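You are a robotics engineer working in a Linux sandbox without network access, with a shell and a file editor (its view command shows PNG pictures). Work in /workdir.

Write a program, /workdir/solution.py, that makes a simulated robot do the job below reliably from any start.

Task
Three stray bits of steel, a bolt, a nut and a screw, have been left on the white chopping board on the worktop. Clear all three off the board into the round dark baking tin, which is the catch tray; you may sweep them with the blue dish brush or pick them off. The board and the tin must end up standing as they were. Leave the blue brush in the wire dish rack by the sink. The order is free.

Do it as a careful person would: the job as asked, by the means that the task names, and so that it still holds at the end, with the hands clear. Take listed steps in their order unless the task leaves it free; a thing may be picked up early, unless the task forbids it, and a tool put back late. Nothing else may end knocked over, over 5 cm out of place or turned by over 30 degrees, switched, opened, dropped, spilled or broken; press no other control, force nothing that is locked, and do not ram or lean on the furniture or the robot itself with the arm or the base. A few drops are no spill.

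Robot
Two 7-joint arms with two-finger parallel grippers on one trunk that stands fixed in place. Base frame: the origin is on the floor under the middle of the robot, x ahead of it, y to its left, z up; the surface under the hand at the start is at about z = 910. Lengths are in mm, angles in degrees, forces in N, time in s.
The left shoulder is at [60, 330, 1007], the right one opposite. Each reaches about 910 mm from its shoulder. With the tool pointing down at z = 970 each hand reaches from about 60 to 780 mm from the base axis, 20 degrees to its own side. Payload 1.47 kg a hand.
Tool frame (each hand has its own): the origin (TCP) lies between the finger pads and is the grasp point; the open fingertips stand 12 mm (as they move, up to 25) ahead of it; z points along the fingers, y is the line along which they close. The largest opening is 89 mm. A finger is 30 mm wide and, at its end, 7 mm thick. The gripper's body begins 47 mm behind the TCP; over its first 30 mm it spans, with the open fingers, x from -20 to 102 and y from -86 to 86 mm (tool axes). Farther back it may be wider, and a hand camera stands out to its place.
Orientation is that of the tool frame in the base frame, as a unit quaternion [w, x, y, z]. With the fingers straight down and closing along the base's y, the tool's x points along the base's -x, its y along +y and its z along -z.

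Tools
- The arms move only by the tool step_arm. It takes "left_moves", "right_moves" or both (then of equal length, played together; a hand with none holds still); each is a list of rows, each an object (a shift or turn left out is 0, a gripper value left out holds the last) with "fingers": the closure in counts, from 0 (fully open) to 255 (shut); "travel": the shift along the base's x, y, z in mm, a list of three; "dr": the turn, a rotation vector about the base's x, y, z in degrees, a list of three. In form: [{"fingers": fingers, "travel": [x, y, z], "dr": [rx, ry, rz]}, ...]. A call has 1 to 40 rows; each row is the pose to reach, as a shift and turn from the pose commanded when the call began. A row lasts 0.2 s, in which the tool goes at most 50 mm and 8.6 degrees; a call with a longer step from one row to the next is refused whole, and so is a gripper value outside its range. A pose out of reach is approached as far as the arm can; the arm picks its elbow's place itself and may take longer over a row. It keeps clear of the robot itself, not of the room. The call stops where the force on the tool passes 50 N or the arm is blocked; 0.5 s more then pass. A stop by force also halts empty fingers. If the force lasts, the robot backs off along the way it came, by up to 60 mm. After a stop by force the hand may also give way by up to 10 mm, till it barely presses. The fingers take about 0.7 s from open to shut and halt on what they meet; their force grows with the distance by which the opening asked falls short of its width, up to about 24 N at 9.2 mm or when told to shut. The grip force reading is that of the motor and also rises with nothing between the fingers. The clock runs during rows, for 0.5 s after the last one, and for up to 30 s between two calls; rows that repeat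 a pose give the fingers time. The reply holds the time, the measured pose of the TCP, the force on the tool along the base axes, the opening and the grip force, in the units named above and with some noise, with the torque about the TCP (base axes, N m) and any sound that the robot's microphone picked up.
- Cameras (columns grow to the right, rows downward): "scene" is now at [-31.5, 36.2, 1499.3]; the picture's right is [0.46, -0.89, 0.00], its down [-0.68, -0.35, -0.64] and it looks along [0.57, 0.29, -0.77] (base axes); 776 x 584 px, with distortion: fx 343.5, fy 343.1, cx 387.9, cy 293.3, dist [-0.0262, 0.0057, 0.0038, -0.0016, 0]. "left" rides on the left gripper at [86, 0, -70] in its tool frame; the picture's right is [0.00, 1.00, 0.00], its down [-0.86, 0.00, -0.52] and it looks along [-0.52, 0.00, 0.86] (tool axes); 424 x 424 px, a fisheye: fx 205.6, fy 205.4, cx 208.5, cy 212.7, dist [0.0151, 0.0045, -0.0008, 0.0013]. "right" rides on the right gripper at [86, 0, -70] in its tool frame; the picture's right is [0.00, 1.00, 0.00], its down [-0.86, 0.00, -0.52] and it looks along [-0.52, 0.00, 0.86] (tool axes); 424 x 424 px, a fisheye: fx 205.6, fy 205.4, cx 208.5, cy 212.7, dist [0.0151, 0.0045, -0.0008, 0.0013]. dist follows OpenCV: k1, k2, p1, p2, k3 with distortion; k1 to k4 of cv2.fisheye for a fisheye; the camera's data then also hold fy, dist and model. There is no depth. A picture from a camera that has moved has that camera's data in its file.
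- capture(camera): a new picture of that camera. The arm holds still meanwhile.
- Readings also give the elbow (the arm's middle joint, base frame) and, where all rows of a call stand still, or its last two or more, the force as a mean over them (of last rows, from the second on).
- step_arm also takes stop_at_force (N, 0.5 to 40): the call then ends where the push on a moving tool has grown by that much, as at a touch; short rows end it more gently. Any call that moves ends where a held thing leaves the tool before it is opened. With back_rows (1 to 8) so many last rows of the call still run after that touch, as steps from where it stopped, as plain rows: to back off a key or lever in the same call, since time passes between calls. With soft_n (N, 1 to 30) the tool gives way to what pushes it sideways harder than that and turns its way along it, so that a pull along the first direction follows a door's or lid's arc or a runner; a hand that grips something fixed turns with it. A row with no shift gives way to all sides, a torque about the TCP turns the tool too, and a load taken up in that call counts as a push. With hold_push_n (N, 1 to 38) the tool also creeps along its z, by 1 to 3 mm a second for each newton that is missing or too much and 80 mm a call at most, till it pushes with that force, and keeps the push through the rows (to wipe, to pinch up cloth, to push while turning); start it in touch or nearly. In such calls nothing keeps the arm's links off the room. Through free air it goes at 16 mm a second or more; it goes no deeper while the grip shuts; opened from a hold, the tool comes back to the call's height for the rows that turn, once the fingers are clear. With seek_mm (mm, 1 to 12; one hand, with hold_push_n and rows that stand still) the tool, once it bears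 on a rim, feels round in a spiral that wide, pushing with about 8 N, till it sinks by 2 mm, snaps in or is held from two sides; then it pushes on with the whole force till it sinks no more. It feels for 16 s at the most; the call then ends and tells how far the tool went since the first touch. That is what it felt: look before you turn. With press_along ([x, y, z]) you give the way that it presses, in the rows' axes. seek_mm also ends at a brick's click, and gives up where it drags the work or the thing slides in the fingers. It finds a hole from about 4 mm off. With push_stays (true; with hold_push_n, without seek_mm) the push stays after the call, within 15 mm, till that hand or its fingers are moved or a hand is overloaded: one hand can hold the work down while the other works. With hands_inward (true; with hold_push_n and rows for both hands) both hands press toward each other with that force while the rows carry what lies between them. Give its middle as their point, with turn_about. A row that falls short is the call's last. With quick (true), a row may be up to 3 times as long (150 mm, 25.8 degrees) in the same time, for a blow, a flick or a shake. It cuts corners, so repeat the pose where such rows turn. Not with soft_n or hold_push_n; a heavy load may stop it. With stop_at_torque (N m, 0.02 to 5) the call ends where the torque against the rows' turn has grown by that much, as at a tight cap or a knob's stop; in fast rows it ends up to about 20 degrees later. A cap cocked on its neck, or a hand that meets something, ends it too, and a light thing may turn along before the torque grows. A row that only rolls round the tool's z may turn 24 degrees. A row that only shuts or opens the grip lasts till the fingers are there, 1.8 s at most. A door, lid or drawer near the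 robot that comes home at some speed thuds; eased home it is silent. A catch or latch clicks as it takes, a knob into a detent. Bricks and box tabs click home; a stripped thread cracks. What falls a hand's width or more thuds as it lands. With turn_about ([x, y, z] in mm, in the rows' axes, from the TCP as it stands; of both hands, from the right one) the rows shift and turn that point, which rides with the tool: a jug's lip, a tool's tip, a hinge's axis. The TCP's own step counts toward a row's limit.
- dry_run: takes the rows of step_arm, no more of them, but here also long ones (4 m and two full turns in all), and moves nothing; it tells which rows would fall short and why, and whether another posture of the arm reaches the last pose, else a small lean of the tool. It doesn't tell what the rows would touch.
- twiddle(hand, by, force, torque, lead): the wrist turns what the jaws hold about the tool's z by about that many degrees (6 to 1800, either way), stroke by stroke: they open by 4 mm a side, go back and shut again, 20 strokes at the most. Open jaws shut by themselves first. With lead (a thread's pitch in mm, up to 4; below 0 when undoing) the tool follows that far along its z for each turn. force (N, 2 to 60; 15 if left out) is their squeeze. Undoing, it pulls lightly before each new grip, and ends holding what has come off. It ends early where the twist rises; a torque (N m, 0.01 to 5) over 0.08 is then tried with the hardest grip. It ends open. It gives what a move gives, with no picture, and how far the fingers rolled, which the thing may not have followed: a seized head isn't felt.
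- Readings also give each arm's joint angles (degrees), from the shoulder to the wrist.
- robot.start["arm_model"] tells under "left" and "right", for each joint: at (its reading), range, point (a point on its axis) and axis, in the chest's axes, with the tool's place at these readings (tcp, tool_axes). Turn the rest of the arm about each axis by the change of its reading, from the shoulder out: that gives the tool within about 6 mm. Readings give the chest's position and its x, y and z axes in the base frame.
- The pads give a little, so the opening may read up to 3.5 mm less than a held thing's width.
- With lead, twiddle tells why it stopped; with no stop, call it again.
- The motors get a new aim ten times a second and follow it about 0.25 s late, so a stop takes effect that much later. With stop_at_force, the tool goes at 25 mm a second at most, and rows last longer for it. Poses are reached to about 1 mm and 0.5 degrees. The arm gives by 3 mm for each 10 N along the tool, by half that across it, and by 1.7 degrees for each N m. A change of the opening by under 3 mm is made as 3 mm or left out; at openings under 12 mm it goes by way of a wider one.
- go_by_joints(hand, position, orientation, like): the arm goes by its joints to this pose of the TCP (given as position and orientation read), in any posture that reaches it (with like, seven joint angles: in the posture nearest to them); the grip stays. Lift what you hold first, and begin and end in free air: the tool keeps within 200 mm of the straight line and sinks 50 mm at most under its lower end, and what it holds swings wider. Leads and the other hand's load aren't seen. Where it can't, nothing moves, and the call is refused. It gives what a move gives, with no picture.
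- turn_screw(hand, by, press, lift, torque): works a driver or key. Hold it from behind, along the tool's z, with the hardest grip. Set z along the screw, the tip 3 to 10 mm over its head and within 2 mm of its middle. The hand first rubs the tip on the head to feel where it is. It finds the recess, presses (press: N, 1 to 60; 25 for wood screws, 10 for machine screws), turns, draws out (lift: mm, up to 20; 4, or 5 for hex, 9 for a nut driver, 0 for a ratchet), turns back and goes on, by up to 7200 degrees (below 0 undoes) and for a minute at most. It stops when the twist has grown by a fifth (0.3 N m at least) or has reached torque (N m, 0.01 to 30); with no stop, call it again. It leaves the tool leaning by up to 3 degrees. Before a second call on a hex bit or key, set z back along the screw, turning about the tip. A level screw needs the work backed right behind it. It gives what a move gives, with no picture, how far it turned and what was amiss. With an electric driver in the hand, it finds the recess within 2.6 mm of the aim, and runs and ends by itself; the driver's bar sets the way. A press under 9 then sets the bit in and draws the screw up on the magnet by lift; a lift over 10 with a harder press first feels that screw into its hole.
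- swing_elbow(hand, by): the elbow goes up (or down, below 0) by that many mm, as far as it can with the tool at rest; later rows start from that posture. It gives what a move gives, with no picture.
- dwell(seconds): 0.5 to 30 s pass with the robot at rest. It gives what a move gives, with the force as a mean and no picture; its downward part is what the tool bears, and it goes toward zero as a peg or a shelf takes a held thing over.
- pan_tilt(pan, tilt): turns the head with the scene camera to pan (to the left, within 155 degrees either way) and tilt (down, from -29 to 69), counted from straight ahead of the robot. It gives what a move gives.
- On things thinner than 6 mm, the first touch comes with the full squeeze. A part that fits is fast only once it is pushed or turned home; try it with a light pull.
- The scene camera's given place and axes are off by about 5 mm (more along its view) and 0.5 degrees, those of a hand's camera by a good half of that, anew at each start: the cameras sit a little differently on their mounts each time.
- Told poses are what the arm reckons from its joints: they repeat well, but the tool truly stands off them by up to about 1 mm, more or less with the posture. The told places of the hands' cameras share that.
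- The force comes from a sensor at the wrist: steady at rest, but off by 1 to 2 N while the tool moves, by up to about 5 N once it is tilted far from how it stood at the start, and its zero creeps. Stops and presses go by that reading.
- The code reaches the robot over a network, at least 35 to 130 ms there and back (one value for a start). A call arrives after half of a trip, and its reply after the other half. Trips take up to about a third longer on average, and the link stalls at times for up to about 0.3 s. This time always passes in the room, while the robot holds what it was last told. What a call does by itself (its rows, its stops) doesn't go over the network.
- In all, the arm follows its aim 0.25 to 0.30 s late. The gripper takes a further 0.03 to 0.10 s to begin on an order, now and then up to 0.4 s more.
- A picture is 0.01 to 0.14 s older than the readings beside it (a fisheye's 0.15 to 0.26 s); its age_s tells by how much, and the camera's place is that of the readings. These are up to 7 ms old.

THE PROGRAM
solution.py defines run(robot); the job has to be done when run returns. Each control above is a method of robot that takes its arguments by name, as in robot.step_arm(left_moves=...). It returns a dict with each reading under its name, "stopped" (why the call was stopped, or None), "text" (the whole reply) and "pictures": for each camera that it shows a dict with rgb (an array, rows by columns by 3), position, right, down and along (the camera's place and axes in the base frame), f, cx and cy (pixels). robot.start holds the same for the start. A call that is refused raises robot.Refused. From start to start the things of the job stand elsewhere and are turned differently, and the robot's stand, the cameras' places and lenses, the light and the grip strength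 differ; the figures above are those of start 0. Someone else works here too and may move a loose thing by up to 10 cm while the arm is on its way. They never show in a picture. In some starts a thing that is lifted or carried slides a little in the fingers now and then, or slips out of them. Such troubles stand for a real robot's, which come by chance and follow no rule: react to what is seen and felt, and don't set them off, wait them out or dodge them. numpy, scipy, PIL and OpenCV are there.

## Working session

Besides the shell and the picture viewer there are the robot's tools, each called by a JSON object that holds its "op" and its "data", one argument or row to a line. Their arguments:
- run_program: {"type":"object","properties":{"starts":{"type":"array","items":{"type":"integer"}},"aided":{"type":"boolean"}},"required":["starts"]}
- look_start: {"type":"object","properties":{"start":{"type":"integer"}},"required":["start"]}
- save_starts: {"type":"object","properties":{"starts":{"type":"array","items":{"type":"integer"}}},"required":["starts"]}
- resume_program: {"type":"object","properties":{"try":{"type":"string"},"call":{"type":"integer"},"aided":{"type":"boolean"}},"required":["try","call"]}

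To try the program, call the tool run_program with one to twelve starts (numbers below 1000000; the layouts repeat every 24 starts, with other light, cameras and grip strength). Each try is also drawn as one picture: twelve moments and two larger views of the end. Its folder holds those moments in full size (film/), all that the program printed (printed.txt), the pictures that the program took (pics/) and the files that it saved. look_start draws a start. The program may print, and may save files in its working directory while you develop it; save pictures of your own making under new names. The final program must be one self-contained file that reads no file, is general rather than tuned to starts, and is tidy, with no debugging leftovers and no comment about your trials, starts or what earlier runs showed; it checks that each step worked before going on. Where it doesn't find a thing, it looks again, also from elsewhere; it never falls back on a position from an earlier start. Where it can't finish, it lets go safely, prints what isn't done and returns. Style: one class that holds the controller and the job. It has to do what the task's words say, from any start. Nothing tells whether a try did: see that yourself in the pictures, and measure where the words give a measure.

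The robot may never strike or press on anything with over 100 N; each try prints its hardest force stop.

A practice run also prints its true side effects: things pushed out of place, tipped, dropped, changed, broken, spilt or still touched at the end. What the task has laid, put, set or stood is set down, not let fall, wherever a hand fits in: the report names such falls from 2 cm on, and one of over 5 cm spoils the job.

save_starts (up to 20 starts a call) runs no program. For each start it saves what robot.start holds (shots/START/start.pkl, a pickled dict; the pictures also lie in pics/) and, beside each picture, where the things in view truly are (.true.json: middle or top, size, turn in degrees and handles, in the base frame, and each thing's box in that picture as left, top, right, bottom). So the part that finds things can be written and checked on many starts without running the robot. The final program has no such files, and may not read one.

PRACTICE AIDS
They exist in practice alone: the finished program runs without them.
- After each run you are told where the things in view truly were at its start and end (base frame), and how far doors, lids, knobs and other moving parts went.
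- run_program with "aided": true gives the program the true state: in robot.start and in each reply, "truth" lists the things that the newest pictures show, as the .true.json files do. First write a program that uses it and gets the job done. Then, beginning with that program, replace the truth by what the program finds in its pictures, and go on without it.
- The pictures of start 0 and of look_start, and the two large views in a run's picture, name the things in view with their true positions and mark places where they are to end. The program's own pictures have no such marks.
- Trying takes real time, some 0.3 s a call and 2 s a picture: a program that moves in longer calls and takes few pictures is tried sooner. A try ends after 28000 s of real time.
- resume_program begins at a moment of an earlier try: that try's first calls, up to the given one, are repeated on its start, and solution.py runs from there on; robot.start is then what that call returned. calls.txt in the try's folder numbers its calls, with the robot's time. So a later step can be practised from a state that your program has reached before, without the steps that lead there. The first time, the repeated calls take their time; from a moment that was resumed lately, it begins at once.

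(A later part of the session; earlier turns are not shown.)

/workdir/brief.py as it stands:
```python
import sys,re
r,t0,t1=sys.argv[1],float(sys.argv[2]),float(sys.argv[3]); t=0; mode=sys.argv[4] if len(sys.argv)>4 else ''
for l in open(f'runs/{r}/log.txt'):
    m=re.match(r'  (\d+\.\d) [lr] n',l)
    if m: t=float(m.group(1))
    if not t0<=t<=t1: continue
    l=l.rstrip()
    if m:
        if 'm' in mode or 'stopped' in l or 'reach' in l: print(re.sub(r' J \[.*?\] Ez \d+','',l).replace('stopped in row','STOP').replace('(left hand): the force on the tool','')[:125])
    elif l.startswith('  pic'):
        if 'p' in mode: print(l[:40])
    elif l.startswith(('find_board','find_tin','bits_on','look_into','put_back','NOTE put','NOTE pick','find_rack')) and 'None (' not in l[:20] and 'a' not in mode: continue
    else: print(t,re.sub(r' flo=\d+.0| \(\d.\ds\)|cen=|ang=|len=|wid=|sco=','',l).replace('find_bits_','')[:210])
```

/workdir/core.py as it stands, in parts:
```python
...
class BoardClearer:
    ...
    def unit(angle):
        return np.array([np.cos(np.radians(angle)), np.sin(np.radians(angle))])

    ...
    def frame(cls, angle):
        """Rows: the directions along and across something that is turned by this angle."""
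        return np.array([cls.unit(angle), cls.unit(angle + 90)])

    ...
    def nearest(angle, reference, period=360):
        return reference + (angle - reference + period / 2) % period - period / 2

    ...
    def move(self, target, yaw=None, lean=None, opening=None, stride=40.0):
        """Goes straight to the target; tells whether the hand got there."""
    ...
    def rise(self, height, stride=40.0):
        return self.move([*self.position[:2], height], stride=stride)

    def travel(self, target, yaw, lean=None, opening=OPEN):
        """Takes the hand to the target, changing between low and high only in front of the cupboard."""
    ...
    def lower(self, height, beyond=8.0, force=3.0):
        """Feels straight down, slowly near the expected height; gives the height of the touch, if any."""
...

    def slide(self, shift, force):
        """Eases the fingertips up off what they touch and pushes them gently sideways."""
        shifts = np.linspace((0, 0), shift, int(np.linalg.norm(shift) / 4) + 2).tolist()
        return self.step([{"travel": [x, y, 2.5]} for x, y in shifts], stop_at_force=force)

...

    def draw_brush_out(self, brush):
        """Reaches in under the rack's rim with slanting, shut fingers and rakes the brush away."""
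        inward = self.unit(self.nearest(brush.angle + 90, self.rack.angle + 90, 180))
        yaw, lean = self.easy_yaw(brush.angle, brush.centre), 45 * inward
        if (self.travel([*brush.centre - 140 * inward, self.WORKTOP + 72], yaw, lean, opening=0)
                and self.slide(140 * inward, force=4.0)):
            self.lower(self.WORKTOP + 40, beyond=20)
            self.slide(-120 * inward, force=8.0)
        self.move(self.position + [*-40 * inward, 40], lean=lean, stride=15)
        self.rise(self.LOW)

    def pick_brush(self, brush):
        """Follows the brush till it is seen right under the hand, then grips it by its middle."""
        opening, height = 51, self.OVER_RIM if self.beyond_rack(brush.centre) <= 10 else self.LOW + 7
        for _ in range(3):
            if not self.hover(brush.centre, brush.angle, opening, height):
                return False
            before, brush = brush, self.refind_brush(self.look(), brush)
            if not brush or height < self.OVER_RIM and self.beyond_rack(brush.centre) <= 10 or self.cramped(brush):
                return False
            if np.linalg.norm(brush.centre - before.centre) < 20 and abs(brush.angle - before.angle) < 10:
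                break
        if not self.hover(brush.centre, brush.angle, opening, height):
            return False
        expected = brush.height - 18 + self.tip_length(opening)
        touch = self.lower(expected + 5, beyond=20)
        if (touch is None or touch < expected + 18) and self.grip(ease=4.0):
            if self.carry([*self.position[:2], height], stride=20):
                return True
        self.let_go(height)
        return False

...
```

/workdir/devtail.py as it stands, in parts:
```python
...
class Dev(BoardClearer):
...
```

```bash
cd /workdir && grep -h MOVED runs/00[5-9]_*/log.txt | grep -v -E "bolt|nut|screw" | head -5; python3 - <<'E'
import glob,json,pickle,numpy as np
for d in sorted(glob.glob('shots/*'),key=lambda s:int(s.split('/')[1])):
    T={}
    for f in glob.glob(d+'/**/*.true.json',recursive=True):
        j=json.load(open(f))
        L=j if isinstance(j,list) else j.get('things',j)
        for t in L:
            T[t['name']]=t
    b=T.get('dish brush'); r=T.get('dish rack'); c=T.get('chopping board')
    print(d, b and (b.get('centre'),b.get('yaw')), r and (r.get('top') or r.get('centre')), c and c.get('centre'))
E
python3 brief.py 012_start55 0 120 m | head -70
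```

```text
   MOVED dish brush [375.0, 447.0, 930.0] [476.0, 738.0, 960.0] -1.0 4
   MOVED dish brush [487.0, 420.0, 930.0] [585.0, 685.0, 960.0] -1.0 4
   MOVED chopping board [440.0, 240.0, 915.0] [439.0, 245.0, 915.0] -1.0 0
   MOVED dish brush [487.0, 420.0, 930.0] [487.0, 426.0, 929.0] -2.0 4
   MOVED dish brush [487.0, 427.0, 929.0] [573.0, 682.0, 960.0] -2.0 4
shots/0 ([375.0, 447.0, 930.0], 32.0) [490.0, 730.0, 941.0] [460.0, 209.0, 915.0]
shots/1 ([545.0, 424.0, 930.0], -151.0) [590.0, 730.0, 941.0] [560.0, 224.0, 915.0]
shots/2 ([487.0, 420.0, 930.0], 0.0) [590.0, 680.0, 941.0] [487.0, 240.0, 915.0]
shots/3 ([656.0, 442.0, 930.0], 0.0) [581.0, 744.0, 973.0] [617.0, 240.0, 915.0]
shots/4 ([474.0, 446.0, 930.0], 161.0) [540.0, 680.0, 941.0] [445.0, 240.0, 915.0]
shots/5 ([438.0, 420.0, 930.0], 0.0) [540.0, 680.0, 941.0] [438.0, 240.0, 915.0]
shots/6 ([430.0, 450.0, 930.0], -157.0) [530.0, 744.0, 973.0] [453.0, 240.0, 915.0]
shots/7 ([497.0, 463.0, 930.0], 53.0) [590.0, 730.0, 941.0] [560.0, 230.0, 915.0]
shots/8 ([431.0, 478.0, 930.0], -23.0) [490.0, 730.0, 941.0] [405.0, 290.0, 915.0]
shots/9 ([469.0, 499.0, 930.0], -17.0) [531.0, 794.0, 973.0] [558.0, 290.0, 915.0]
shots/10 ([497.0, 441.0, 930.0], -27.0) [540.0, 680.0, 941.0] [467.0, 240.0, 915.0]
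shots/11 ([545.0, 435.0, 930.0], 2.0) [590.0, 730.0, 941.0] [517.0, 290.0, 915.0]
shots/12 ([543.0, 394.0, 930.0], -148.0) None [510.0, 194.0, 915.0]
shots/13 ([401.0, 452.0, 930.0], 7.0) [490.0, 680.0, 941.0] [460.0, 193.0, 915.0]
  3.2 r n13 [280.1, -350.8, 1149.6] F [-0.2, -0.1, -0.1] w 88.8 0.0
  7.3 l n13 [469.9, 609.7, 1151.2] F [-0.4, 0.1, 0.3] w 88.8 0.2
  8.8 l n4 [469.8, 710.2, 1149.3] F [0.2, 0.0, -0.2] w 88.8 0.2
8.8 find_brush -> {[494.8 453. ] hei=923.2 54.2 slo=0.00 mis=5.5}
8.8 lies_in_rack -> False
  12.7 l n7 [421.0, 470.3, 1149.2] F [0.0, 0.2, 0.3] w 88.8 0.0
  14.2 l n4 [419.6, 329.6, 1150.6] F [0.4, 0.4, 0.2] w 88.8 0.1
14.2 find_brush -> {[494.8 453. ] hei=923.2 54.2 slo=0.00 mis=5.5}
14.2 lies_in_rack -> False
14.2 cramped -> False
  16.6 l n4 [419.0, 329.5, 1150.2] F [0.4, 0.1, -0.1] w 50.9 0.0
  18.4 l n5 [419.8, 452.8, 1149.5] F [0.3, 0.2, 0.0] w 50.9 0.1
  19.8 l n4 [420.1, 452.9, 1002.1] F [0.3, 0.0, 0.2] w 50.9 0.1
  21.2 l n4 [495.5, 453.2, 1001.8] F [0.1, 0.5, 0.2] w 50.9 0.1
21.2 refind_brush -> {[499.7 467.7] 52.5 228.5 42.6 hei=923.2 slo=0.00}
21.2 cramped -> False
  22.8 l n4 [499.5, 467.2, 1001.9] F [0.1, 0.0, 0.4] w 50.9 0.0
  25.9 l n6 [499.3, 468.1, 939.6] F [0.2, 0.3, 0.2] w 50.9 0.1
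  28.1 l n18 [499.6, 467.7, 932.8] F [-0.2, 0.3, 0.9] w 50.9 0.1 STOP 8  changed by as much as was asked; the commanded pose 
28.1 lower -> 932.8
  30.1 l n2 [499.3, 467.2, 936.7] F [0.0, -0.1, 0.0] w 19.7 27.4
30.1 grip -> True
  31.5 l n4 [499.1, 467.7, 1001.9] F [0.3, 0.0, -0.6] w 19.7 27.9
31.5 pick_brush -> True
  33.5 l n7 [510.3, 513.0, 995.0] F [0.0, 0.1, -0.2] w 19.7 27.5
  34.9 l n3 [509.4, 513.1, 1105.8] F [-0.2, 0.0, -0.1] w 19.7 27.7
  36.2 l n3 [536.5, 586.7, 1104.9] F [0.4, 0.1, -0.3] w 45.1 0.1
  37.8 l n3 [535.7, 586.3, 1105.1] F [0.2, 0.2, 0.5] w 0.0 20.2
37.8 NOTE DROP brush at [ 535.7  586.3 1105.1]
  38.8 l n1 [536.0, 586.3, 1104.6] F [0.3, 0.2, 0.1] w 0.0 19.7
  39.8 l n1 [536.2, 585.8, 1104.8] F [0.2, 0.3, 0.4] w 12.7 0.1
  40.7 l n1 [536.2, 585.8, 1104.8] F [0.3, 0.3, 0.5] w 12.7 0.0
40.7 put_back -> None
40.7 lay_in_rack -> None
  43.9 l n13 [469.8, 610.1, 1149.9] F [-0.4, 0.3, 0.9] w 88.8 0.0
43.9    MOVED dish brush [497.0, 463.0, 930.0] [504.0, 596.0, 937.0] -24.0 8
  45.4 l n4 [469.6, 710.4, 1149.8] F [-0.2, 0.4, 0.1] w 88.8 0.0
45.4 find_brush -> None
  48.5 l n7 [420.3, 470.0, 1150.0] F [0.1, 0.3, 0.6] w 88.8 0.2
  50.9 l n4 [420.4, 329.9, 1150.1] F [0.3, 0.6, 0.4] w 88.8 0.1
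50.9 find_brush -> {[499.7 597. ] hei=940.3 155.3 slo=0.00 mis=14.2}
50.9 lies_in_rack -> False
50.9 cramped -> True
  53.3 l n4 [419.6, 329.5, 1150.5] F [0.0, 0.4, 0.1] w 0.0 22.0
  56.9 l n15 [420.2, 470.1, 1149.9] F [0.4, 0.6, 0.7] w 0.0 22.0
  58.6 l n5 [419.8, 469.9, 981.4] F [-0.1, 0.0, 0.3] w 0.0 22.1
  60.4 l n6 [441.2, 470.0, 982.8] F [-0.6, -0.2, 0.1] w 0.0 21.8
  68.5 l n37 [499.4, 597.0, 985.3] F [-0.6, 0.0, 0.0] w 0.0 22.0
  70.2 l n3 [500.1, 597.6, 968.1] F [-0.3, 0.3, 0.1] w 0.0 22.2 STOP 3  changed by as much as was asked; the commanded pose n
70.2 lower -> 968.1
  77.1 l n31 [449.8, 487.6, 971.3] F [-0.1, 0.1, -0.4] w 0.0 21.5
  78.5 l n4 [433.7, 451.4, 1010.7] F [-0.7, 0.4, -0.3] w 0.0 22.1
  80.3 l n6 [433.9, 451.4, 995.1] F [0.2, 0.4, 0.5] w 0.0 21.9
80.3 draw_brush_out -> None
  81.8 l n4 [418.8, 451.5, 1005.2] F [0.0, 0.4, 0.1] w 88.8 0.0
  83.2 l n4 [420.0, 451.6, 1149.4] F [0.5, 0.4, 0.1] w 88.8 0.0
  87.0 l n16 [470.2, 610.4, 1150.5] F [0.2, 0.6, 0.3] w 88.8 0.0
  88.5 l n4 [470.1, 709.1, 1149.8] F [-0.2, 0.6, -0.2] w 88.8 0.1
88.5 find_brush -> None
  92.3 l n7 [420.1, 471.3, 1150.2] F [-0.1, 0.4, -0.2] w 88.8 0.0
  93.8 l n4 [419.9, 329.3, 1150.0] F [-0.1, 0.0, 0.3] w 88.8 0.0
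93.8 find_brush -> {[500.2 594.9] hei=940.5 155.7 slo=0.00 mis=21.9}
93.8 lies_in_rack -> False
93.8 cramped -> True
  96.2 l n4 [420.1, 328.9, 1149.4] F [0.2, 0.2, 0.1] w 0.0 22.7
  100.1 l n15 [420.4, 467.8, 1150.3] F [-0.1, 0.2, -0.2] w 0.0 22.8
  101.7 l n5 [419.2, 467.1, 982.0] F [0.3, 0.2, 0.6] w 0.0 22.6
  103.5 l n6 [442.7, 467.4, 981.6] F [-0.7, 0.4, 0.0] w 0.0 22.2
  111.6 l n37 [499.8, 595.3, 984.9] F [-0.3, 0.2, -0.4] w 0.0 22.6
  113.3 l n3 [500.5, 595.0, 967.9] F [-0.2, 0.2, 0.0] w 0.0 22.7 STOP 3  changed by as much as was asked; the commanded pose 
```

```bash
cd /workdir && python3 - <<'E'
s=open('core.py').read()
old=s[s.index('    def draw_brush_out(self, brush):'):s.index('    def pick_brush(self, brush):')]
new='''    def draw_brush_out(self, brush):
        """Reaches in under the rack's rim with slanting, shut fingers and rakes the brush away."""
        along, inward = self.frame(self.rack.angle)
        axis = self.unit(self.nearest(brush.angle, self.rack.angle, 180))
        hook = brush.centre + np.clip((self.rack.centre - brush.centre) @ along - 70, -45, 0) * axis + 13 * inward
        yaw, lean = self.rack.angle - 180, 45 * inward
        if self.travel([*hook - 125 * inward, self.WORKTOP + 72], yaw, lean, opening=0):
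            self.slide(125 * inward, force=4.0)
            self.lower(self.WORKTOP + 40, beyond=20)
            self.slide(-110 * inward, force=8.0, ease=0.5)
        self.move(self.position + [*-25 * inward, 40], lean=lean, stride=15)
        self.rise(self.LOW)

'''
s=s.replace(old,new)
s=s.replace('''    def slide(self, shift, force):''','''    def slide(self, shift, force, ease=2.5):''').replace('''[x, y, 2.5]} for x, y in shifts]''','''[x, y, ease]} for x, y in shifts]''')
open('core.py','w').write(s)
E
cat core.py devtail.py > solution.py
for r in 55 56 60; do echo == $r; grep -n -m1 "DROP brush" runs/012_start$r/log.txt; grep -E "MOVED dish brush" runs/012_start$r/log.txt | head -3; done; sed -n 1,32p runs/012_start55/calls.txt | cut -c1-80
```

```text
== 55
35:NOTE DROP brush at [ 535.7  586.3 1105.1]
   MOVED dish brush [497.0, 463.0, 930.0] [504.0, 596.0, 937.0] -24.0 8
   MOVED dish brush [504.0, 594.0, 937.0] [504.0, 589.0, 929.0] -23.0 6
== 56
35:NOTE DROP brush at [ 450.   627.4 1105.2]
   MOVED dish brush [431.0, 478.0, 930.0] [410.0, 626.0, 928.0] -2.0 10
   MOVED dish brush [410.0, 626.0, 928.0] [411.0, 621.0, 928.0] 2.0 10
== 60
35:NOTE DROP brush at [ 487.5  537.7 1104.3]
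   MOVED dish brush [543.0, 394.0, 930.0] [520.0, 556.0, 931.0] -166.0 4
   MOVED dish brush [520.0, 556.0, 931.0] [520.0, 553.0, 930.0] -166.0 5
   MOVED dish brush [520.0, 550.0, 930.0] [521.0, 547.0, 930.0] -168.0 5
1 3.2 s step_arm
2 7.3 s step_arm
3 7.3 s capture
4 8.8 s step_arm
5 8.8 s capture
6 12.7 s step_arm
7 12.7 s capture
8 14.2 s step_arm
9 14.3 s capture
10 16.6 s step_arm
11 18.4 s step_arm
12 19.8 s step_arm
13 21.2 s step_arm
14 21.3 s capture
15 22.8 s step_arm
16 25.9 s step_arm
17 28.1 s step_arm
18 30.1 s step_arm
19 31.5 s step_arm
20 33.5 s step_arm
21 34.9 s step_arm
22 36.2 s step_arm
23 37.8 s step_arm
24 38.8 s step_arm
25 39.8 s step_arm
26 40.7 s step_arm
27 43.9 s step_arm
28 44.0 s capture
29 45.4 s step_arm
30 45.5 s capture
31 48.5 s step_arm
32 48.6 s capture
```

```bash
cd /workdir && cat > devbrush.py <<'E'

Dev.clear_board = lambda s: True
E
cat core.py devtail.py devbrush.py > solution.py
```

```text
(no output)
```

{"op": "resume_program", "data": {
  "try": "012_start56",
  "call": 26,
  "aided": true
}}

```text
start 56: the program ran to its end; ended at 185 s after 80 calls; force stops 0; side effects: none; picture: runs/013_start56/film.png
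truly, at the start (base frame, mm): bolt middle [445.0, 320.0, 926.0], turned -90.0 degrees; sandwich tin middle [420.0, 41.0, 933.0], turned -166.0 degrees; steel nut middle [365.0, 320.0, 924.0], turned -90.0 degrees; steel screw middle [405.0, 250.0, 925.0], turned -90.0 degrees; dish brush middle [431.0, 478.0, 930.0], turned -23.0 degrees; dish rack top [490.0, 730.0, 941.0], turned 0.0 degrees; chopping board middle [405.0, 290.0, 915.0], turned 0.0 degrees; kitchen roll middle [655.0, 486.0, 1043.0], turned -90.0 degrees; front left burner cap middle [465.0, -270.0, 940.0], turned -90.0 degrees; front left pan support middle [465.0, -270.0, 938.0], turned -90.0 degrees; dishwasher start button middle [304.0, 95.0, 794.0], slid to -0.0 (shut 0.0, open 3.0); dishwasher programme button middle [304.0, 151.0, 794.0], slid to -0.0 (shut 0.0, open 3.0); kitchen roll holder middle [670.0, 475.0, 1084.0], turned -90.0 degrees
truly, at the end (base frame, mm): bolt middle [445.0, 320.0, 926.0], turned -90.0 degrees; sandwich tin middle [420.0, 41.0, 933.0], turned -166.0 degrees; steel nut middle [365.0, 320.0, 924.0], turned -90.0 degrees; steel screw middle [405.0, 250.0, 925.0], turned -90.0 degrees; dish brush middle [480.0, 755.0, 960.0], turned -1.0 degrees; dish rack top [490.0, 741.0, 941.0], turned -1.0 degrees; chopping board middle [405.0, 290.0, 915.0], turned 0.0 degrees; gas hob front left knob middle [360.0, -440.0, 929.0], turned to 0.0 degrees (shut 0.0, open 160.0); kitchen roll middle [655.0, 486.0, 1043.0], turned -90.0 degrees; gas hob back left knob middle [360.0, -506.0, 929.0], turned to 0.0 degrees (shut 0.0, open 160.0); front left burner cap middle [465.0, -270.0, 940.0], turned -90.0 degrees; front left pan support middle [465.0, -270.0, 938.0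], turned -90.0 degrees; gas hob back right knob middle [360.0, -572.0, 929.0], turned to 0.0 degrees (shut 0.0, open 160.0); kitchen roll holder middle [670.0, 475.0, 1084.0], turned -90.0 degrees; dishwasher power button middle [304.0, 406.0, 794.0], slid to -0.0 (shut 0.0, open 3.0); gas hob front right knob middle [360.0, -638.0, 929.0], turned to 0.0 degrees (shut 0.0, open 160.0)
truly, parts that move: dishwasher start button slides from 0 (shut) to 3 (open) mm: -0 at the start, -0 to -0 on the way, -0 at the end; dishwasher programme button slides from 0 (shut) to 3 (open) mm: -0 at the start, -0 to -0 on the way, -0 at the end; gas hob front left knob turns from 0 (shut) to 160 (open) degrees: 0 at the start, 0 to 0 on the way, 0 at the end; gas hob back left knob turns from 0 (shut) to 160 (open) degrees: 0 at the start, 0 to 0 on the way, 0 at the end; gas hob back right knob turns from 0 (shut) to 160 (open) degrees: 0 at the start, 0 to 0 on the way, 0 at the end; gas hob front right knob turns from 0 (shut) to 160 (open) degrees: 0 at the start, 0 to 0 on the way, 0 at the end; oven temperature knob turns from 0 (shut) to 260 (open) degrees: 0 at the start, 0 to 0 on the way, 0 at the end; tap lever turns from 0 (shut) to 60 (open) degrees: -0 at the start, -0 to -0 on the way, -0 at the end
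t=184.8 pics=19 minElbow=1228 in_tin=0
```

{"op": "resume_program", "data": {
  "try": "012_start55",
  "call": 26,
  "aided": true
}}

```text
start 55: the program ran to its end; ended at 140 s after 52 calls; force stops 0; side effects: none; picture: runs/014_start55/film.png
truly, at the start (base frame, mm): bolt middle [600.0, 260.0, 926.0], turned -90.0 degrees; sandwich tin middle [514.0, 0.0, 933.0], turned -178.0 degrees; steel nut middle [520.0, 260.0, 924.0], turned -90.0 degrees; dish brush middle [497.0, 463.0, 930.0], turned 53.0 degrees; dish rack top [590.0, 730.0, 941.0], turned 0.0 degrees; dishwasher start button middle [404.0, 95.0, 794.0], slid to -0.0 (shut 0.0, open 3.0); dishwasher programme button middle [404.0, 151.0, 794.0], slid to -0.0 (shut 0.0, open 3.0); chopping board middle [560.0, 230.0, 915.0], turned 0.0 degrees; front left burner cap middle [565.0, -270.0, 940.0], turned -90.0 degrees; front left pan support middle [565.0, -270.0, 938.0], turned -90.0 degrees; oven function knob middle [395.0, -230.0, 792.0], turned to 0.0 degrees (shut 0.0, open 180.0)
truly, at the end (base frame, mm): bolt middle [600.0, 260.0, 926.0], turned -90.0 degrees; sandwich tin middle [514.0, 0.0, 933.0], turned -178.0 degrees; steel nut middle [520.0, 260.0, 924.0], turned -90.0 degrees; dish brush middle [587.0, 741.0, 960.0], turned -1.0 degrees; dish rack top [590.0, 730.0, 941.0], turned 0.0 degrees; chopping board middle [560.0, 230.0, 915.0], turned 0.0 degrees; gas hob front left knob middle [460.0, -440.0, 929.0], turned to 0.0 degrees (shut 0.0, open 160.0); gas hob back left knob middle [460.0, -506.0, 929.0], turned to 0.0 degrees (shut 0.0, open 160.0); gas hob back right knob middle [460.0, -572.0, 929.0], turned to 0.0 degrees (shut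 0.0, open 160.0); front left burner cap middle [565.0, -270.0, 940.0], turned -90.0 degrees; front left pan support middle [565.0, -270.0, 938.0], turned -90.0 degrees; oven temperature knob middle [395.0, -405.0, 792.0], turned to 0.0 degrees (shut 0.0, open 260.0); oven function knob middle [395.0, -230.0, 792.0], turned to 0.0 degrees (shut 0.0, open 180.0); dishwasher programme button middle [404.0, 151.0, 794.0], slid to -0.0 (shut 0.0, open 3.0); gas hob front right knob middle [460.0, -638.0, 929.0], turned to 0.0 degrees (shut 0.0, open 160.0); kitchen roll middle [810.0, 426.0, 1043.0], turned -90.0 degrees
truly, parts that move: dishwasher start button slides from 0 (shut) to 3 (open) mm: -0 at the start, -0 to -0 on the way, -0 at the end; dishwasher programme button slides from 0 (shut) to 3 (open) mm: -0 at the start, -0 to -0 on the way, -0 at the end; oven function knob turns from 0 (shut) to 180 (open) degrees: 0 at the start, 0 to 0 on the way, 0 at the end; gas hob front left knob turns from 0 (shut) to 160 (open) degrees: 0 at the start, 0 to 0 on the way, 0 at the end; gas hob back left knob turns from 0 (shut) to 160 (open) degrees: 0 at the start, 0 to 0 on the way, 0 at the end; gas hob back right knob turns from 0 (shut) to 160 (open) degrees: 0 at the start, 0 to 0 on the way, 0 at the end; oven temperature knob turns from 0 (shut) to 260 (open) degrees: 0 at the start, 0 to 0 on the way, 0 at the end; gas hob front right knob turns from 0 (shut) to 160 (open) degrees: 0 at the start, 0 to 0 on the way, 0 at the end
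t=139.8 pics=11 minElbow=1206 in_tin=0
```

{"op": "resume_program", "data": {
  "try": "012_start60",
  "call": 26,
  "aided": true
}}

```text
start 60: the program ran to its end; ended at 129 s after 52 calls; force stops 0; side effects: none; picture: runs/015_start60/film.png
truly, at the start (base frame, mm): bolt middle [550.0, 224.0, 926.0], turned -90.0 degrees; sandwich tin middle [617.0, -48.0, 933.0], turned -168.0 degrees; steel nut middle [470.0, 224.0, 924.0], turned -90.0 degrees; dish brush middle [543.0, 394.0, 930.0], turned -148.0 degrees; dish rack top [540.0, 680.0, 941.0], turned 0.0 degrees; chopping board middle [510.0, 194.0, 915.0], turned 0.0 degrees; dishwasher start button middle [354.0, 45.0, 794.0], slid to -0.0 (shut 0.0, open 3.0); dishwasher programme button middle [354.0, 101.0, 794.0], slid to -0.0 (shut 0.0, open 3.0)
truly, at the end (base frame, mm): bolt middle [550.0, 224.0, 926.0], turned -90.0 degrees; sandwich tin middle [617.0, -48.0, 933.0], turned -168.0 degrees; steel nut middle [470.0, 224.0, 924.0], turned -90.0 degrees; dish brush middle [540.0, 688.0, 961.0], turned -179.0 degrees; dish rack top [540.0, 680.0, 941.0], turned 0.0 degrees; chopping board middle [510.0, 194.0, 915.0], turned 0.0 degrees; gas hob front left knob middle [410.0, -490.0, 929.0], turned to 0.0 degrees (shut 0.0, open 160.0); front left burner cap middle [515.0, -320.0, 940.0], turned -90.0 degrees; front left pan support middle [515.0, -320.0, 938.0], turned -90.0 degrees; gas hob back left knob middle [410.0, -556.0, 929.0], turned to 0.0 degrees (shut 0.0, open 160.0); kitchen roll middle [760.0, 390.0, 1043.0], turned -90.0 degrees; gas hob back right knob middle [410.0, -622.0, 929.0], turned to 0.0 degrees (shut 0.0, open 160.0); oven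 function knob middle [345.0, -280.0, 792.0], turned to 0.0 degrees (shut 0.0, open 180.0); oven temperature knob middle [345.0, -455.0, 792.0], turned to 0.0 degrees (shut 0.0, open 260.0); kitchen roll holder middle [775.0, 379.0, 1084.0], turned -90.0 degrees; dishwasher programme button middle [354.0, 101.0, 794.0], slid to -0.0 (shut 0.0, open 3.0)
truly, parts that move: dishwasher start button slides from 0 (shut) to 3 (open) mm: -0 at the start, -0 to -0 on the way, -0 at the end; dishwasher programme button slides from 0 (shut) to 3 (open) mm: -0 at the start, -0 to -0 on the way, -0 at the end; gas hob front left knob turns from 0 (shut) to 160 (open) degrees: 0 at the start, 0 to 0 on the way, 0 at the end; gas hob back left knob turns from 0 (shut) to 160 (open) degrees: 0 at the start, 0 to 0 on the way, 0 at the end; gas hob back right knob turns from 0 (shut) to 160 (open) degrees: 0 at the start, 0 to 0 on the way, 0 at the end; oven function knob turns from 0 (shut) to 180 (open) degrees: 0 at the start, 0 to 0 on the way, 0 at the end; oven temperature knob turns from 0 (shut) to 260 (open) degrees: 0 at the start, 0 to 0 on the way, 0 at the end; gas hob front right knob turns from 0 (shut) to 160 (open) degrees: 0 at the start, 0 to 0 on the way, 0 at the end
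t=128.8 pics=11 minElbow=1233 in_tin=0
```

```bash
cd /workdir && python3 brief.py 013_start56 0 200 m | grep -v -E "find_brush|lies_in|cramped -> False" | awk 'NR>8' | head -75 | cut -c1-120; grep -c draw_brush runs/01[345]_*/log.txt
```

```text
  59.1 l n4 [444.6, 684.6, 1149.8] F [-0.1, 0.0, 0.1] w 88.7 0.1
59.1 cramped -> True
  61.5 l n4 [420.8, 685.2, 1150.0] F [-0.4, -0.2, 0.3] w 0.0 20.4
  64.6 l n12 [402.7, 515.2, 1149.6] F [0.1, 0.1, 0.1] w 0.0 20.3
  67.1 l n5 [403.8, 515.2, 983.6] F [-0.3, 0.1, -0.1] w 0.0 19.8
  69.7 l n6 [401.5, 514.6, 980.7] F [-0.5, -0.2, 0.2] w 0.0 20.2
  77.1 l n33 [402.5, 635.4, 983.9] F [-0.2, 0.3, 0.0] w 0.0 20.0 STOP 33  changed by as much as was asked; the commanded
  78.9 l n3 [401.5, 635.4, 956.2] F [-0.4, -0.2, 0.1] w 0.0 19.8
  80.5 l n18 [402.2, 636.0, 953.2] F [-0.5, -0.2, 0.5] w 0.0 19.7 STOP 5  changed by as much as was asked; the commanded
80.5 lower -> 953.2
  82.7 l n29 [402.6, 618.9, 957.5] F [-0.2, 0.1, 0.4] w 0.0 19.6 STOP 8  changed by as much as was asked; the commanded 
  84.1 l n4 [401.8, 593.2, 997.6] F [-0.5, 0.0, 0.3] w 0.0 19.7
  86.0 l n6 [402.8, 593.8, 996.1] F [-0.3, -0.6, 0.1] w 0.0 19.7
86.0 draw_brush_out -> None
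  87.4 l n4 [402.4, 594.3, 1004.5] F [0.0, -0.1, -0.2] w 88.7 0.0
  88.9 l n4 [402.2, 593.6, 1149.7] F [-0.6, 0.0, -0.2] w 88.7 0.1
  92.1 l n13 [470.6, 609.5, 1150.3] F [-0.1, -0.1, 0.1] w 88.7 0.0
92.1    MOVED dish brush [410.0, 626.0, 928.0] [410.0, 605.0, 930.0] -7.0 5
  93.8 l n4 [469.7, 710.6, 1150.3] F [-0.4, -0.2, 0.2] w 88.7 0.0
  97.0 l n7 [420.1, 469.1, 1149.6] F [-0.2, -0.1, 0.6] w 88.7 0.1
  98.8 l n4 [420.6, 330.6, 1149.6] F [-0.1, 0.2, 0.1] w 88.7 0.0
98.8 cramped -> True
  100.4 l n4 [419.5, 331.5, 1150.5] F [-0.4, -0.2, 0.2] w 0.0 20.0
  103.5 l n12 [402.7, 494.4, 1149.5] F [-0.1, -0.4, 0.1] w 0.0 19.8
  105.2 l n5 [402.1, 494.5, 982.4] F [0.0, 0.2, 0.2] w 0.0 20.4
  107.1 l n6 [402.5, 495.2, 982.4] F [-0.7, -0.2, 0.2] w 0.0 20.3
  114.4 l n33 [404.5, 620.3, 983.8] F [-0.4, -0.1, 0.4] w 0.0 20.0
  116.3 l n3 [404.3, 619.7, 957.6] F [-0.1, -0.2, 0.6] w 0.0 20.2
  118.6 l n19 [404.7, 620.2, 949.7] F [0.0, -0.3, 0.8] w 0.0 20.5 STOP 8  changed by as much as was asked; the commanded
118.6 lower -> 949.7
  125.0 l n29 [402.3, 509.6, 950.8] F [-0.6, 0.5, 1.0] w 0.0 19.6
  126.5 l n4 [401.2, 484.8, 990.6] F [-0.3, -0.1, 0.1] w 0.0 19.7
  128.3 l n6 [402.1, 485.2, 995.1] F [-0.4, 0.1, -0.2] w 0.0 20.4
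128.3 draw_brush_out -> None
  129.8 l n4 [401.7, 485.0, 1004.8] F [0.0, 0.0, 0.2] w 88.7 0.1
  131.2 l n4 [402.0, 485.2, 1149.6] F [-0.3, 0.0, 0.2] w 88.7 0.1
  134.5 l n13 [470.3, 610.4, 1151.2] F [-0.5, 0.2, 0.2] w 88.7 0.0
134.5    MOVED dish brush [410.0, 605.0, 930.0] [405.0, 495.0, 930.0] 6.0 0
  136.1 l n4 [469.9, 710.0, 1148.6] F [-0.3, -0.3, 0.3] w 88.7 0.0
  139.2 l n7 [420.3, 469.4, 1151.0] F [-0.1, 0.1, 0.3] w 88.7 0.0
  140.8 l n4 [419.0, 330.3, 1149.5] F [-0.6, 0.5, 0.1] w 88.7 0.1
  142.4 l n4 [419.2, 330.5, 1149.8] F [-0.4, 0.1, 0.1] w 50.8 0.0
  145.3 l n11 [400.9, 495.4, 1149.6] F [-0.1, -0.1, 0.3] w 50.8 0.1
  146.7 l n4 [400.3, 496.3, 1003.0] F [-0.4, -0.1, 0.6] w 50.8 0.2
  148.2 l n4 [400.3, 496.3, 1001.8] F [-0.5, 0.1, 0.1] w 50.8 0.0
  149.8 l n4 [415.0, 496.5, 1001.7] F [-0.4, 0.2, 0.1] w 50.8 0.0
  152.5 l n5 [414.2, 496.2, 949.5] F [-0.3, -0.1, 0.3] w 50.8 0.0
  155.8 l n18 [414.9, 496.8, 933.2] F [-0.2, 0.0, 0.9] w 50.8 0.0 STOP 13  changed by as much as was asked; the commande
155.8 lower -> 933.2
  157.2 l n2 [414.9, 497.0, 937.8] F [-0.2, 0.3, 1.2] w 18.8 26.2
157.2 grip -> True
  158.7 l n4 [414.4, 496.2, 1002.0] F [-0.6, 0.2, -1.0] w 18.8 26.0
158.7 pick_brush -> True
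  159.5 l n1 [407.7, 528.3, 995.0] F [0.0, -0.3, -0.9] w 18.8 26.2
  160.8 l n3 [406.7, 528.9, 1104.1] F [-0.2, 0.1, -0.5] w 18.8 25.7
  163.4 l n6 [492.0, 750.7, 1105.9] F [-0.4, 0.2, -0.6] w 18.8 26.1
  165.4 l n2 [490.3, 753.5, 1059.4] F [-0.6, -0.3, -0.7] w 18.8 26.0
  169.6 l n8 [490.5, 753.2, 974.2] F [-0.4, 0.1, -0.7] w 18.8 25.8
  171.8 l n13 [490.6, 753.8, 968.5] F [-0.3, 0.0, 0.4] w 18.8 26.2 STOP 8  changed by as much as was asked; the commande
171.8 lower -> 968.5
  173.6 l n1 [491.0, 752.7, 967.6] F [-0.4, 0.2, 0.3] w 31.6 0.1
  175.4 l n6 [490.4, 752.6, 1104.7] F [-0.2, 0.1, 0.3] w 31.6 0.1
175.4 lay_in_rack -> None
  178.8 l n13 [470.9, 610.3, 1150.6] F [-0.4, 0.0, -0.1] w 88.7 0.2
178.8    MOVED dish brush [405.0, 495.0, 930.0] [480.0, 755.0, 960.0] -1.0 4
  180.6 l n4 [468.7, 710.5, 1149.6] F [-0.8, 0.0, 0.3] w 88.7 0.1
180.6 put_brush_away -> True
  184.8 l n13 [420.8, 329.6, 1150.3] F [-0.6, -0.4, -0.3] w 88.7 0.1
runs/013_start56/log.txt:2
runs/014_start55/log.txt:1
runs/015_start60/log.txt:1
```

```bash
cd /workdir && cat core.py devtail.py > solution.py && cp core.py core_v2.py
```

```text
(no output)
```

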